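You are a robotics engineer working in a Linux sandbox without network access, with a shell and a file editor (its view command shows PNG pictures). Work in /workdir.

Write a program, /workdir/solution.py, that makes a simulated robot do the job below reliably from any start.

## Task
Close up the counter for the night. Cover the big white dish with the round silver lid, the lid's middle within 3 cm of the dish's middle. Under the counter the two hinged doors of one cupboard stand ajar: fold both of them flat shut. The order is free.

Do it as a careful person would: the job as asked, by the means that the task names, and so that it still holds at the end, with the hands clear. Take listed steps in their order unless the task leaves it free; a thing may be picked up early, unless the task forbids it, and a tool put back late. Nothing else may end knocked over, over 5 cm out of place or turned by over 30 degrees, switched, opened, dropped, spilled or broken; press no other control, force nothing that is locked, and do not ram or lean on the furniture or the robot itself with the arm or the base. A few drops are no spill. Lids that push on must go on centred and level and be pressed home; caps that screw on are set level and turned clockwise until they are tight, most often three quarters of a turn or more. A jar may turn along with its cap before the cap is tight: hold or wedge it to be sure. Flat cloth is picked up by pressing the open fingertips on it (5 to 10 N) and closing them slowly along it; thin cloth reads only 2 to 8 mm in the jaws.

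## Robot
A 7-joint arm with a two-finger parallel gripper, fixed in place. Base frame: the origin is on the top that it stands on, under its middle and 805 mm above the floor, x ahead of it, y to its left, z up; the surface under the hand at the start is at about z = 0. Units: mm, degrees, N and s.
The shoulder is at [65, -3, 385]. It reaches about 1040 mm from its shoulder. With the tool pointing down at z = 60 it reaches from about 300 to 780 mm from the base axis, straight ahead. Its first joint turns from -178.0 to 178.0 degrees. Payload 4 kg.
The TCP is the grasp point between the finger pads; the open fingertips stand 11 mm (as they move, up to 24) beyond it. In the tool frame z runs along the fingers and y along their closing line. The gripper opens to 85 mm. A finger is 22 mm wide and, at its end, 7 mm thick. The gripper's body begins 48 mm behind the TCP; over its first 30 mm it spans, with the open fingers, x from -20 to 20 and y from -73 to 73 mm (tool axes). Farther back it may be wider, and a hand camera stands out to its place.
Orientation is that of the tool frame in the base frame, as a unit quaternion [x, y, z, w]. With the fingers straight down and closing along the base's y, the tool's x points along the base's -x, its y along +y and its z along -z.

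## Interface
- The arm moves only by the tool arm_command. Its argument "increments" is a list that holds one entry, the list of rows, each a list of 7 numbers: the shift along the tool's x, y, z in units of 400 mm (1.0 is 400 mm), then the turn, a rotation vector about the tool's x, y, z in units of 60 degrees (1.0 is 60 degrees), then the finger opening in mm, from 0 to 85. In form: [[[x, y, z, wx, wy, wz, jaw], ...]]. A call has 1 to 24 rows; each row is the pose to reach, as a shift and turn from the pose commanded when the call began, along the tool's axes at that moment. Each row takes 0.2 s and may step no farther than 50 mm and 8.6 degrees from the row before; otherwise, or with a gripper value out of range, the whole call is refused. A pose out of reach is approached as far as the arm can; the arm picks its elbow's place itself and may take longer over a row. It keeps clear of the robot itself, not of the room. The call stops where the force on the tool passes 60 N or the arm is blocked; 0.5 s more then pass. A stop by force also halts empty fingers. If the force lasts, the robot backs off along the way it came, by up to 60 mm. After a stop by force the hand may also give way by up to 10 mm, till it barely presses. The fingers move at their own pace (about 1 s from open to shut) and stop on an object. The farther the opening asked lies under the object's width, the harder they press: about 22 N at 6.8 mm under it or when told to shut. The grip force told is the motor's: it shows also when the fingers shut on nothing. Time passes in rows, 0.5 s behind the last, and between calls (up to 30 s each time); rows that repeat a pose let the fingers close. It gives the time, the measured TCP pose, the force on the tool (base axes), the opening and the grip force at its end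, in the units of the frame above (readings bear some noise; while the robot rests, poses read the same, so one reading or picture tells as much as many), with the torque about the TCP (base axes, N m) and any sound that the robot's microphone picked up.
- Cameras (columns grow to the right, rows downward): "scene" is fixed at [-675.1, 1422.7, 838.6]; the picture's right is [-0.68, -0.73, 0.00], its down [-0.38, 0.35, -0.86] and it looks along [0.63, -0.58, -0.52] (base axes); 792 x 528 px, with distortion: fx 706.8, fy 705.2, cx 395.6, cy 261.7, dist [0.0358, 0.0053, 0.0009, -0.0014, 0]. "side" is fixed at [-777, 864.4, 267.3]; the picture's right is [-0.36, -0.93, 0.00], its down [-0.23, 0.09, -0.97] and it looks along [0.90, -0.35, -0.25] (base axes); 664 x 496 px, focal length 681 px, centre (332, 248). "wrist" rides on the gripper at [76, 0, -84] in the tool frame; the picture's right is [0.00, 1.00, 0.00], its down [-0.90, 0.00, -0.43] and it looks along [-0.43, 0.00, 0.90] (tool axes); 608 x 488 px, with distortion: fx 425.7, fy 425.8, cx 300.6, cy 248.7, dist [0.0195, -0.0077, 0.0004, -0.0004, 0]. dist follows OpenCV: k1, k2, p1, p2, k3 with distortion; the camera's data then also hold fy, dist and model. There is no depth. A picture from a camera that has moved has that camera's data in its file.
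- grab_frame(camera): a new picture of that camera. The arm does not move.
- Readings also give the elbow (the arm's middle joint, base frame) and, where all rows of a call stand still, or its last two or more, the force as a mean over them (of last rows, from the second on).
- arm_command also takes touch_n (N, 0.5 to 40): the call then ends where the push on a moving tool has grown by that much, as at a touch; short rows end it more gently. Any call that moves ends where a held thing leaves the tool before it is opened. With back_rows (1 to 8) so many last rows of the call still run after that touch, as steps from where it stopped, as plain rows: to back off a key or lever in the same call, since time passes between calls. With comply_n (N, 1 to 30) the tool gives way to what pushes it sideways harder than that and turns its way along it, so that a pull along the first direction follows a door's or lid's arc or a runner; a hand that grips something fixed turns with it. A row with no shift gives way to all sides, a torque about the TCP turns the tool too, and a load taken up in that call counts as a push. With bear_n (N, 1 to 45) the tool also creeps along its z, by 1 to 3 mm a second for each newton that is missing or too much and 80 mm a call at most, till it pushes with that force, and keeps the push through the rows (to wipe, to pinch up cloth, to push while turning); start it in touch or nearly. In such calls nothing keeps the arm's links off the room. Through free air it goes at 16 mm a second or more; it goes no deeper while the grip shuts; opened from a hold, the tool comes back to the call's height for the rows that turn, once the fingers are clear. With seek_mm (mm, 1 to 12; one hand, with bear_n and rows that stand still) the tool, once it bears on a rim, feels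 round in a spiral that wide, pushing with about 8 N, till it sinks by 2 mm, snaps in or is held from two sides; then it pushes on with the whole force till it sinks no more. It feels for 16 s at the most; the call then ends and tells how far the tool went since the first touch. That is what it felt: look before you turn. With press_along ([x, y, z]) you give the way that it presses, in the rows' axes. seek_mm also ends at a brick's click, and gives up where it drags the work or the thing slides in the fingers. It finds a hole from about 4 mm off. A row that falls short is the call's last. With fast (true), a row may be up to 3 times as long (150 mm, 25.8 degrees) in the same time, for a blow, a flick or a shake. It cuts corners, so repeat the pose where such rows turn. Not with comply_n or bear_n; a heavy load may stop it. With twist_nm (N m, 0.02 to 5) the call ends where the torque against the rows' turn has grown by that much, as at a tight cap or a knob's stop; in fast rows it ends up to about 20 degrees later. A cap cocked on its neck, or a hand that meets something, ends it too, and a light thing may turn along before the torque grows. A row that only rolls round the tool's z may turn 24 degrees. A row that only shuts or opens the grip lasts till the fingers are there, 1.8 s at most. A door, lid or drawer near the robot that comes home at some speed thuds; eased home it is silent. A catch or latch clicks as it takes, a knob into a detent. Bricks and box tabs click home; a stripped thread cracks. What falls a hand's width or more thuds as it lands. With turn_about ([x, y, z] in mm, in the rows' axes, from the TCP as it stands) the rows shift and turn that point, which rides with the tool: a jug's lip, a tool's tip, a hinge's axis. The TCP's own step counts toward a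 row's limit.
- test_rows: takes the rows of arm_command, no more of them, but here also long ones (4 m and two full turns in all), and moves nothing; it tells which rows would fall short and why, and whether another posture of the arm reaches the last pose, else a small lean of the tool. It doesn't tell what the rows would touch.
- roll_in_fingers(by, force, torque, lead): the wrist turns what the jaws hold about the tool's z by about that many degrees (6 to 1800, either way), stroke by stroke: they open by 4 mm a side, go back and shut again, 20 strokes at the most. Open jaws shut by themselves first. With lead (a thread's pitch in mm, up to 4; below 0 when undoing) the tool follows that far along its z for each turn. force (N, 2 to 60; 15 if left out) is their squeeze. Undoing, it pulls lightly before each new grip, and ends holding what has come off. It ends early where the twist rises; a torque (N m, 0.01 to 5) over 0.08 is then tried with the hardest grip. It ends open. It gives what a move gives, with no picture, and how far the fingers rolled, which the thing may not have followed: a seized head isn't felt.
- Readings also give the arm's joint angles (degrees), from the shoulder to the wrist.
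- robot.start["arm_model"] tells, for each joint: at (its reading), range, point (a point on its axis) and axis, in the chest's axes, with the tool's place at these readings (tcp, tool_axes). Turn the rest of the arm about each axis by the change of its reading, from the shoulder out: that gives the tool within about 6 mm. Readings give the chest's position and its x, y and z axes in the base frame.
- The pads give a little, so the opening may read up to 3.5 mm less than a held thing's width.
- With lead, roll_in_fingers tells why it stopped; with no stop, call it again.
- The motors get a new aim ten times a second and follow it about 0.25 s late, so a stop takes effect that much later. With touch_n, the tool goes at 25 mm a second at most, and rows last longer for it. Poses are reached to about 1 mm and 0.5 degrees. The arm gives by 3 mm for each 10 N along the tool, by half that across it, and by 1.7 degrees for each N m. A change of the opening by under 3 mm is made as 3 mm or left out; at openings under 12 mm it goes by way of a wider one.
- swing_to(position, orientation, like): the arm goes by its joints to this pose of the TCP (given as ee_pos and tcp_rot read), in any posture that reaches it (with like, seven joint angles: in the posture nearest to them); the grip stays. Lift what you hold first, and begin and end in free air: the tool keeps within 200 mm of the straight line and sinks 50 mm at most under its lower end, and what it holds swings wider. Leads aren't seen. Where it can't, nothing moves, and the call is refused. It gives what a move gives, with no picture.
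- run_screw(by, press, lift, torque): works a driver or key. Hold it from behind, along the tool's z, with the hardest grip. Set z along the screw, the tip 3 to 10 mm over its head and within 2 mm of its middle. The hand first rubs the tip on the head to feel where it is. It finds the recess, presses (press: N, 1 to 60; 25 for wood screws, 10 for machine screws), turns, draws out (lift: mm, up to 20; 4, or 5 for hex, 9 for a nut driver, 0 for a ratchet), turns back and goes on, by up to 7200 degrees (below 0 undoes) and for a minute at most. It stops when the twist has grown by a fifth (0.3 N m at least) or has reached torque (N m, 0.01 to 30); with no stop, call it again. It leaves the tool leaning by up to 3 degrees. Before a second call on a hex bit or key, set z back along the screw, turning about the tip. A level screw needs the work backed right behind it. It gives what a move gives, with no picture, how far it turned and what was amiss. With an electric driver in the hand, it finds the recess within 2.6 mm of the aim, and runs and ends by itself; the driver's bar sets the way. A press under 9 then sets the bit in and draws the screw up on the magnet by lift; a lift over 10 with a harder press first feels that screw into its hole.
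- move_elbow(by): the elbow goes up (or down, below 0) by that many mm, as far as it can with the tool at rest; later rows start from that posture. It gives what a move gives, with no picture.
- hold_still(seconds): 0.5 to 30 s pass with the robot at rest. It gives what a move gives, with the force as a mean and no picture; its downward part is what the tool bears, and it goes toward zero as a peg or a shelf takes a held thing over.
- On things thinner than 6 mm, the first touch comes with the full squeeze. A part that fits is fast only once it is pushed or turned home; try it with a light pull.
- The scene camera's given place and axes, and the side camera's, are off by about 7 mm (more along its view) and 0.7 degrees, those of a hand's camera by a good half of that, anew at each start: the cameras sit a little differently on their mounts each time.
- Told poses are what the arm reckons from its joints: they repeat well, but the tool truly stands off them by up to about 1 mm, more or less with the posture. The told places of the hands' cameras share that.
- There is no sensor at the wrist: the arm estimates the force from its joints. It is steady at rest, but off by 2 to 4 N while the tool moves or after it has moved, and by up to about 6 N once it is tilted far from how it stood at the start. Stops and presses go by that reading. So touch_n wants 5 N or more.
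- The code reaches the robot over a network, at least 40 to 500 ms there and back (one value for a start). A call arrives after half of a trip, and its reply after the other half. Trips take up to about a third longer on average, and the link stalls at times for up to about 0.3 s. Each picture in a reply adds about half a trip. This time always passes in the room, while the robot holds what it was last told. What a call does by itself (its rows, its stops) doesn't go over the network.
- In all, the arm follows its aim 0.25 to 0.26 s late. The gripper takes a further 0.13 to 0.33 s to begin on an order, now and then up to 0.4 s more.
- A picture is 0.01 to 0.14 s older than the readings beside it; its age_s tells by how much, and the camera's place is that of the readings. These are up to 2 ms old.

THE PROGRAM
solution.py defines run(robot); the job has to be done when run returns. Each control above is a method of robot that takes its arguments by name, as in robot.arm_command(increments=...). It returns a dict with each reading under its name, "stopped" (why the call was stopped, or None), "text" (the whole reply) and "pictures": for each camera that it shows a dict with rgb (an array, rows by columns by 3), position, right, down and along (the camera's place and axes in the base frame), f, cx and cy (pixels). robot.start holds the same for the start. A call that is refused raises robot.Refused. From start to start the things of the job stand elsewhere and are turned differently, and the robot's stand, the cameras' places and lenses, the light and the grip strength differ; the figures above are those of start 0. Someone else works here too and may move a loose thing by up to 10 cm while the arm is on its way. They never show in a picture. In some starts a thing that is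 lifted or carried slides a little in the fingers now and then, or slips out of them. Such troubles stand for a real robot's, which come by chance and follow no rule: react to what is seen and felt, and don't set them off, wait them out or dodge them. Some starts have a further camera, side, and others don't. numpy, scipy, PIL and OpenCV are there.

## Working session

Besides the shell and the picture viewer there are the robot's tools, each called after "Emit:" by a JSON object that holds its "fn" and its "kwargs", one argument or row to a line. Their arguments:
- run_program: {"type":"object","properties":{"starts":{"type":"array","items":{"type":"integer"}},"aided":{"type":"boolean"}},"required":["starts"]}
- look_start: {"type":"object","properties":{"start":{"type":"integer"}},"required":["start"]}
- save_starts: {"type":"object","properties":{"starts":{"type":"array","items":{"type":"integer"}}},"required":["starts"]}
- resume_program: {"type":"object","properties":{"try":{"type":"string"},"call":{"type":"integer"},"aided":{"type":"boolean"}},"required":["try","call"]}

Start 0 reads:
time: 0.0
ee_pos: [238.7, 377.5, 277.2]
tcp_rot: [0.0, 1.0, 0.0, 0.0]
force: [0.0, 0.0, 0.0]
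wrist_torque: [0.0, 0.0, 0.0]
finger_gap: 85.3
gripper_force: 0.1
joint angles: [58.8, 23.3, -7.8, 103.0, 3.8, 53.9, 111.8]
elbow: [150.9, 138.9, 771.9]
chest position: [-0.0, -0.0, 384.8]
chest axes: [[1.0, 0.0, 0.0], [0.0, 1.0, 0.0], [0.0, 0.0, 1.0]]
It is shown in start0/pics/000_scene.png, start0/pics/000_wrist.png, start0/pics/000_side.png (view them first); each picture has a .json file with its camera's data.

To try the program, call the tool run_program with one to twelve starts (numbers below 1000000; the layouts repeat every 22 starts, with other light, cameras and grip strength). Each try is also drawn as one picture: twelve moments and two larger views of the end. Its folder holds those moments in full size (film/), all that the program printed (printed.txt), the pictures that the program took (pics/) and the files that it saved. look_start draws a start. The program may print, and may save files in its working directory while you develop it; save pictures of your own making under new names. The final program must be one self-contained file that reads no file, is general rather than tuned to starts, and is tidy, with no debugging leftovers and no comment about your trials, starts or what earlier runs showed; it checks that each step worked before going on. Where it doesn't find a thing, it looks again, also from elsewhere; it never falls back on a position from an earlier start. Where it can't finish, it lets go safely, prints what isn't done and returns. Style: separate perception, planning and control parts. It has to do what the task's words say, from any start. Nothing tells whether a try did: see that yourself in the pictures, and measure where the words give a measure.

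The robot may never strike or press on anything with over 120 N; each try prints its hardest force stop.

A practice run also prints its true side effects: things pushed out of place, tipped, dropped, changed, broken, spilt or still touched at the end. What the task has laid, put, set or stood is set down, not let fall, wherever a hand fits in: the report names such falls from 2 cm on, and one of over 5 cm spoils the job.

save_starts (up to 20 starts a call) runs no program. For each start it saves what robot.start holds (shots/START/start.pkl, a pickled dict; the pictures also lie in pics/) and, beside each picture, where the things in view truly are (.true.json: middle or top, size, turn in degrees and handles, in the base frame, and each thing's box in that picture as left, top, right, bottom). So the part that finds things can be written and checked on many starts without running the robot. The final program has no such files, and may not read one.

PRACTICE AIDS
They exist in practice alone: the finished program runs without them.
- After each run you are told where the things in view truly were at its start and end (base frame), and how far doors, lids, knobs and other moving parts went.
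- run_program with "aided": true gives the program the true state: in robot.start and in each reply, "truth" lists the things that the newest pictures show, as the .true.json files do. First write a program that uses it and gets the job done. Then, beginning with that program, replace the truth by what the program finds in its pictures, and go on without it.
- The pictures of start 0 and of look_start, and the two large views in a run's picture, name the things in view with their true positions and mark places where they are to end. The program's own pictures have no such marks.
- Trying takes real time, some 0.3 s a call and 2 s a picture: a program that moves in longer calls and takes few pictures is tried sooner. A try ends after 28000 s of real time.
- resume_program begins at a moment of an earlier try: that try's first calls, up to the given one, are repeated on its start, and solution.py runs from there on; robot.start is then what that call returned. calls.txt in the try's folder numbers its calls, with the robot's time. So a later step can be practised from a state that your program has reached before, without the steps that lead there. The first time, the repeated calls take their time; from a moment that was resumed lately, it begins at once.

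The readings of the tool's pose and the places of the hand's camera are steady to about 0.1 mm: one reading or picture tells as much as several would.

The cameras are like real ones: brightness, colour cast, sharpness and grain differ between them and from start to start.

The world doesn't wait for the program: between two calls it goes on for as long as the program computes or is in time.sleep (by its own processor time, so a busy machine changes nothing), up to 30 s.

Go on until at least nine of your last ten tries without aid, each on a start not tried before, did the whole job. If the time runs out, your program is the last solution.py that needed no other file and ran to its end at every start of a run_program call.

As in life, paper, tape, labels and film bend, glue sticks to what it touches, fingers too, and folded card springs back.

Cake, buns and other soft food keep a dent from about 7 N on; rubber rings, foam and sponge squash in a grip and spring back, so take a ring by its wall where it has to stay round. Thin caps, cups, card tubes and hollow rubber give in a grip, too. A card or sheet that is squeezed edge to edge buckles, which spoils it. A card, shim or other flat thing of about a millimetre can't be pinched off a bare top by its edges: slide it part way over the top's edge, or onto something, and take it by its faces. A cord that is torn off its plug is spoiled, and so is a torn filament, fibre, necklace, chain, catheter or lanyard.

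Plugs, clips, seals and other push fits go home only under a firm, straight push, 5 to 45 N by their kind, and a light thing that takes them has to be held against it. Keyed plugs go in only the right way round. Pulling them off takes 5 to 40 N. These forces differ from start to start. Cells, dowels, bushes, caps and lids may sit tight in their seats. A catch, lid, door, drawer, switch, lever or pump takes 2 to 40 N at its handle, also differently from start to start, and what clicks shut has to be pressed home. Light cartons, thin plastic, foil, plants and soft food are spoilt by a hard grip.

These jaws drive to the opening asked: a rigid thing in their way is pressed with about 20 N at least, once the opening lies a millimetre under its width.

```bash
cd /workdir; ls -laR . | head -50; cat start0/pics/*.json; python3 -c "import cv2, scipy, numpy; print(cv2.__version__, scipy.__version__, numpy.__version__)"; nproc; free -g
```

```text
.:
total 16
drwxr-xr-x  4 agent agent 4096 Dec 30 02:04 .
drwxr-xr-x 22 root  root  4096 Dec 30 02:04 ..
drwxr-xr-x  2 agent agent 4096 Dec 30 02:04 pics
drwxr-xr-x  3 agent agent 4096 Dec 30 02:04 start0

./pics:
total 8
drwxr-xr-x 2 agent agent 4096 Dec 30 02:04 .
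drwxr-xr-x 4 agent agent 4096 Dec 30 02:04 ..

./start0:
total 12
drwxr-xr-x 3 agent agent 4096 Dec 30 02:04 .
drwxr-xr-x 4 agent agent 4096 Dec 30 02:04 ..
drwxr-xr-x 2 agent agent 4096 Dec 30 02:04 pics

./start0/pics:
total 1444
drwxr-xr-x 2 agent agent   4096 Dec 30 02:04 .
drwxr-xr-x 3 agent agent   4096 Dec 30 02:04 ..
-rw-r--r-- 1 agent agent    274 Jan  1  1970 000_scene.json
-rw-r--r-- 1 agent agent 524261 Jan  1  1970 000_scene.png
-rw-r--r-- 1 agent agent    194 Jan  1  1970 000_side.json
-rw-r--r-- 1 agent agent 500893 Jan  1  1970 000_side.png
-rw-r--r-- 1 agent agent    273 Jan  1  1970 000_wrist.json
-rw-r--r-- 1 agent agent 426541 Jan  1  1970 000_wrist.png
{"position": [-675.1, 1422.7, 838.6], "right": [-0.6813, -0.732, 0.0], "down": [-0.3792, 0.3529, -0.8554], "along": [0.6262, -0.5828, -0.518], "f": 706.8, "cx": 395.6, "cy": 261.7, "fy": 705.2, "dist": [0.0358, 0.0053, 0.0009, -0.0014, 0], "model": "radial", "age_s": 0.042}{"position": [-777.0, 864.4, 267.3], "right": [-0.36, -0.9329, 0.0], "down": [-0.2346, 0.0906, -0.9679], "along": [0.903, -0.3485, -0.2515], "f": 681.4, "cx": 332.0, "cy": 248.0, "age_s": 0.018}{"position": [162.2, 377.7, 360.1], "right": [0.0015, 1.0, -0.0001], "down": [0.9023, -0.0012, 0.4312], "along": [0.4312, -0.0007, -0.9023], "f": 425.7, "cx": 300.6, "cy": 248.7, "fy": 425.8, "dist": [0.0195, -0.0077, 0.0004, -0.0004, 0], "model": "radial", "age_s": 0.024}4.12.0 1.16.1 2.3.5
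2
               total        used        free      shared  buff/cache   available
Mem:               3           0           3           0           0           3
Swap:              0           0           0
```

View /workdir/start0/pics/000_scene.png

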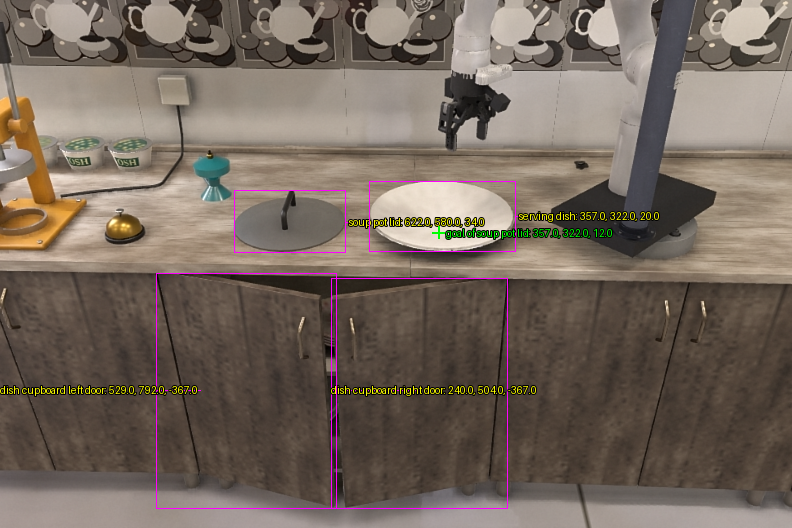

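View /workdir/start0/pics/000_wrist.png

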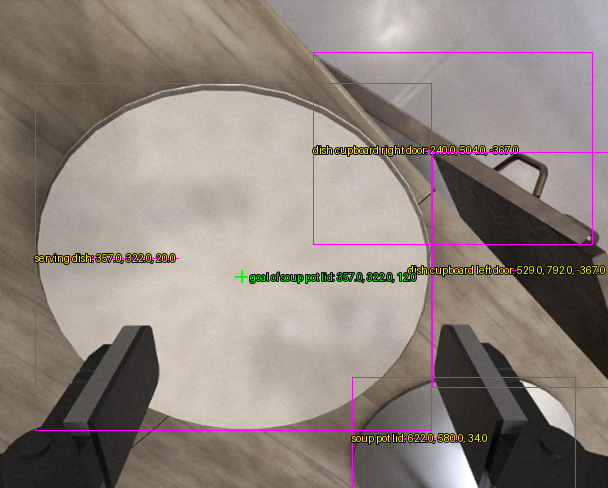

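View /workdir/start0/pics/000_side.png

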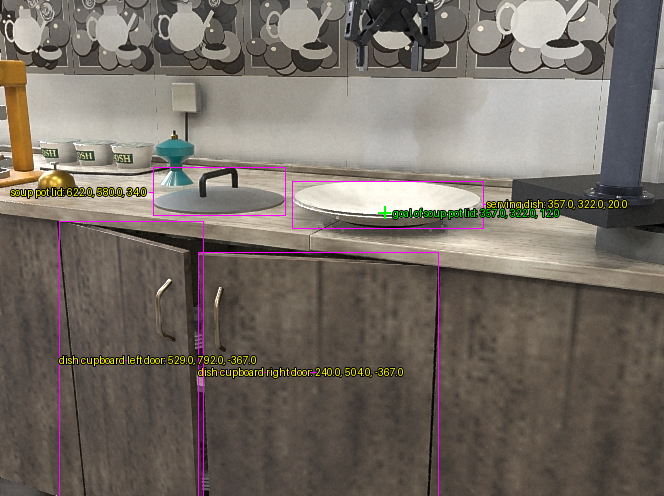

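Emit:
{"fn": "save_starts", "kwargs": {
  "starts": [0,1,2,3,4,5,6,7,8,9,10,11,12,13,14,15,16,17,18,19]
}}

```text
shots/0: start.pkl, pics/000_scene.true.json, pics/000_wrist.true.json, pics/000_side.true.json
shots/1: start.pkl, pics/000_scene.true.json, pics/000_wrist.true.json, pics/000_side.true.json
shots/2: start.pkl, pics/000_scene.true.json, pics/000_wrist.true.json, pics/000_side.true.json
shots/3: start.pkl, pics/000_scene.true.json, pics/000_wrist.true.json, pics/000_side.true.json
shots/4: start.pkl, pics/000_scene.true.json, pics/000_wrist.true.json, pics/000_side.true.json
shots/5: start.pkl, pics/000_scene.true.json, pics/000_wrist.true.json, pics/000_side.true.json
shots/6: start.pkl, pics/000_scene.true.json, pics/000_wrist.true.json, pics/000_side.true.json
shots/7: start.pkl, pics/000_scene.true.json, pics/000_wrist.true.json, pics/000_side.true.json
shots/8: start.pkl, pics/000_scene.true.json, pics/000_wrist.true.json, pics/000_side.true.json
shots/9: start.pkl, pics/000_scene.true.json, pics/000_wrist.true.json, pics/000_side.true.json
shots/10: start.pkl, pics/000_scene.true.json, pics/000_wrist.true.json, pics/000_side.true.json
shots/11: start.pkl, pics/000_scene.true.json, pics/000_wrist.true.json, pics/000_side.true.json
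shots/12: start.pkl, pics/000_scene.true.json, pics/000_wrist.true.json, pics/000_side.true.json
shots/13: start.pkl, pics/000_scene.true.json, pics/000_wrist.true.json, pics/000_side.true.json
shots/14: start.pkl, pics/000_scene.true.json, pics/000_wrist.true.json, pics/000_side.true.json
shots/15: start.pkl, pics/000_scene.true.json, pics/000_wrist.true.json, pics/000_side.true.json
shots/16: start.pkl, pics/000_scene.true.json, pics/000_wrist.true.json, pics/000_side.true.json
shots/17: start.pkl, pics/000_scene.true.json, pics/000_wrist.true.json, pics/000_side.true.json
shots/18: start.pkl, pics/000_scene.true.json, pics/000_wrist.true.json, pics/000_side.true.json
shots/19: start.pkl, pics/000_scene.true.json, pics/000_wrist.true.json, pics/000_side.true.json
```

Emit:
{"fn": "save_starts", "kwargs": {
  "starts": [20,21,22,23,24,25,26,27,28,29,30,31,32,33,34,35,36,37,38,39]
}}

```text
shots/20: start.pkl, pics/000_scene.true.json, pics/000_wrist.true.json, pics/000_side.true.json
shots/21: start.pkl, pics/000_scene.true.json, pics/000_wrist.true.json, pics/000_side.true.json
shots/22: start.pkl, pics/000_scene.true.json, pics/000_wrist.true.json, pics/000_side.true.json
shots/23: start.pkl, pics/000_scene.true.json, pics/000_wrist.true.json, pics/000_side.true.json
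shots/24: start.pkl, pics/000_scene.true.json, pics/000_wrist.true.json, pics/000_side.true.json
shots/25: start.pkl, pics/000_scene.true.json, pics/000_wrist.true.json, pics/000_side.true.json
shots/26: start.pkl, pics/000_scene.true.json, pics/000_wrist.true.json, pics/000_side.true.json
shots/27: start.pkl, pics/000_scene.true.json, pics/000_wrist.true.json, pics/000_side.true.json
shots/28: start.pkl, pics/000_scene.true.json, pics/000_wrist.true.json, pics/000_side.true.json
shots/29: start.pkl, pics/000_scene.true.json, pics/000_wrist.true.json, pics/000_side.true.json
shots/30: start.pkl, pics/000_scene.true.json, pics/000_wrist.true.json, pics/000_side.true.json
shots/31: start.pkl, pics/000_scene.true.json, pics/000_wrist.true.json, pics/000_side.true.json
shots/32: start.pkl, pics/000_scene.true.json, pics/000_wrist.true.json, pics/000_side.true.json
shots/33: start.pkl, pics/000_scene.true.json, pics/000_wrist.true.json, pics/000_side.true.json
shots/34: start.pkl, pics/000_scene.true.json, pics/000_wrist.true.json, pics/000_side.true.json
shots/35: start.pkl, pics/000_scene.true.json, pics/000_wrist.true.json, pics/000_side.true.json
shots/36: start.pkl, pics/000_scene.true.json, pics/000_wrist.true.json, pics/000_side.true.json
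shots/37: start.pkl, pics/000_scene.true.json, pics/000_wrist.true.json, pics/000_side.true.json
shots/38: start.pkl, pics/000_scene.true.json, pics/000_wrist.true.json, pics/000_side.true.json
shots/39: start.pkl, pics/000_scene.true.json, pics/000_wrist.true.json, pics/000_side.true.json
```

```bash
cd /workdir; ls shots/0 shots/0/pics; cat shots/0/pics/000_scene.true.json; echo; python3 -c "
import pickle
s=pickle.load(open('shots/0/start.pkl','rb'))
for k,v in s.items():
    if k=='pictures':
        for c,p in v.items():
            print(c,{a:(b if a!='rgb' else b.shape) for a,b in p.items()})
    else: print(k,':',v)
"
```

```text
shots/0:
pics
start.pkl

shots/0/pics:
000_scene.json
000_scene.png
000_scene.true.json
000_side.json
000_side.png
000_side.true.json
000_wrist.json
000_wrist.png
000_wrist.true.json
{"time_s": 0.0, "things": [{"name": "soup pot lid", "centre": [622.0, 580.0, 34.0], "size": [270.0, 270.0, 69.0], "yaw": 135.0, "tilt": 0, "foot_top_z": [0.0, 69.0], "handles": [[622.0, 580.0, 59.0]], "box": [234, 190, 345, 252]}, {"name": "serving dish", "centre": [357.0, 322.0, 20.0], "size": [350.0, 333.0, 41.0], "yaw": 124.0, "tilt": 0, "foot_top_z": [0.0, 41.0], "box": [369, 181, 515, 251]}, {"name": "dish cupboard right door", "centre": [240.0, 504.0, -367.0], "handles": [[287.0, 661.0, -145.0]], "moves": "turns", "axis": [0.0, 0.0, 1.0], "pivot": [135.0, 337.0, -705.0], "now": 15.0, "shut_open": [0.0, 100.0], "box": [331, 278, 507, 508]}, {"name": "dish cupboard left door", "centre": [529.0, 792.0, -367.0], "handles": [[372.0, 745.0, -145.0]], "moves": "turns", "axis": [0.0, 0.0, -1.0], "pivot": [695.0, 897.0, -705.0], "now": 15.0, "shut_open": [0.0, 100.0], "box": [156, 273, 336, 508]}]}
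stopped : None
text : time: 0.0
ee_pos: [238.7, 377.5, 277.2]
tcp_rot: [0.0, 1.0, 0.0, 0.0]
force: [0.0, 0.0, 0.0]
wrist_torque: [0.0, 0.0, 0.0]
finger_gap: 85.3
gripper_force: 0.1
joint angles: [58.8, 23.3, -7.8, 103.0, 3.8, 53.9, 111.8]
elbow: [150.9, 138.9, 771.9]
chest position: [-0.0, -0.0, 384.8]
chest axes: [[1.0, 0.0, 0.0], [0.0, 1.0, 0.0], [0.0, 0.0, 1.0]]
time : 0.0
ee_pos : [238.7, 377.5, 277.2]
tcp_rot : [0.0, 1.0, 0.0, 0.0]
force : [0.0, 0.0, 0.0]
wrist_torque : [0.0, 0.0, 0.0]
finger_gap : 85.3
gripper_force : 0.1
joint angles : [58.8, 23.3, -7.8, 103.0, 3.8, 53.9, 111.8]
elbow : [150.9, 138.9, 771.9]
chest position : [-0.0, -0.0, 384.8]
chest axes : [[1.0, 0.0, 0.0], [0.0, 1.0, 0.0], [0.0, 0.0, 1.0]]
scene {'position': array([-675.1, 1422.7,  838.6]), 'right': array([-0.6813, -0.732 ,  0.    ]), 'down': array([-0.3792,  0.3529, -0.8554]), 'along': array([ 0.6262, -0.5828, -0.518 ]), 'f': 706.8, 'cx': 395.6, 'cy': 261.7, 'fy': 705.2, 'dist': array([ 0.0358,  0.0053,  0.0009, -0.0014,  0.    ]), 'model': 'radial', 'age_s': 0.042, 'rgb': (528, 792, 3)}
wrist {'position': array([162.2, 377.7, 360.1]), 'right': array([ 1.5e-03,  1.0e+00, -1.0e-04]), 'down': array([ 0.9023, -0.0012,  0.4312]), 'along': array([ 4.312e-01, -7.000e-04, -9.023e-01]), 'f': 425.7, 'cx': 300.6, 'cy': 248.7, 'fy': 425.8, 'dist': array([ 0.0195, -0.0077,  0.0004, -0.0004,  0.    ]), 'model': 'radial', 'age_s': 0.024, 'rgb': (488, 608, 3)}
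side {'position': array([-777. ,  864.4,  267.3]), 'right': array([-0.36  , -0.9329,  0.    ]), 'down': array([-0.2346,  0.0906, -0.9679]), 'along': array([ 0.903 , -0.3485, -0.2515]), 'f': 681.4, 'cx': 332.0, 'cy': 248.0, 'age_s': 0.018, 'rgb': (496, 664, 3)}
arm_model : {'at': [58.76, 23.31, -7.84, 103.04, 3.84, 53.92, 111.75], 'range': [[-175.0, 175.0], [-126.0, 126.0], [-175.0, 175.0], [2.0, 145.0], [-175.0, 175.0], [-117.0, 117.0], [-175.0, 175.0]], 'point': [[60.0, 0.0, -128.3], [64.6, -2.8, 0.0], [113.2, 65.1, 193.2], [150.6, 138.9, 386.8], [207.3, 297.9, 264.4], [238.9, 377.4, 202.0], [238.7, 377.4, 34.5]], 'axis': [[0.0, 0.0, 1.0], [-0.855, 0.5186, 0.0], [-0.2052, -0.3384, -0.9184], [-0.912, 0.4067, 0.054], [-0.2998, -0.7504, 0.5891], [-0.9287, 0.3709, -0.0002], [0.0, 0.0003, 1.0]], 'slides': [False, False, False, False, False, False, False], 'tcp': [238.7, 377.4, -107.5], 'tool_axes': [[-1.0, 0.0003, 0.0], [0.0003, 1.0, -0.0003], [0.0, -0.0003, -1.0]]}
```

```bash
cd /workdir; mkdir -p tmp; cat > montage.py <<'E'
import pickle, sys, numpy as np, cv2
def load(i): return pickle.load(open(f'shots/{i}/start.pkl','rb'))
def mont(ims, cols, w):
    ims=[cv2.resize(im,(w,int(w*ims[0].shape[0]/ims[0].shape[1])),interpolation=cv2.INTER_AREA) for im in ims]
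    while len(ims)%cols: ims.append(np.zeros_like(ims[0]))
    return np.vstack([np.hstack(ims[i:i+cols]) for i in range(0,len(ims),cols)])
if __name__=='__main__':
    cam=sys.argv[1]; a,b=int(sys.argv[2]),int(sys.argv[3])
    ims=[]
    for i in range(a,b):
        s=load(i)
        if cam not in s['pictures']: continue
        im=s['pictures'][cam]['rgb'][:,:,::-1].copy()
        cv2.putText(im,str(i),(10,40),0,1.3,(0,0,255),3)
        ims.append(im)
    cv2.imwrite(f'tmp/m_{cam}_{a}.png',mont(ims,3,620))
E
python3 montage.py scene 0 12; python3 montage.py scene 12 24; python3 montage.py wrist 0 12; python3 montage.py wrist 12 24
```

```text
(no output)
```

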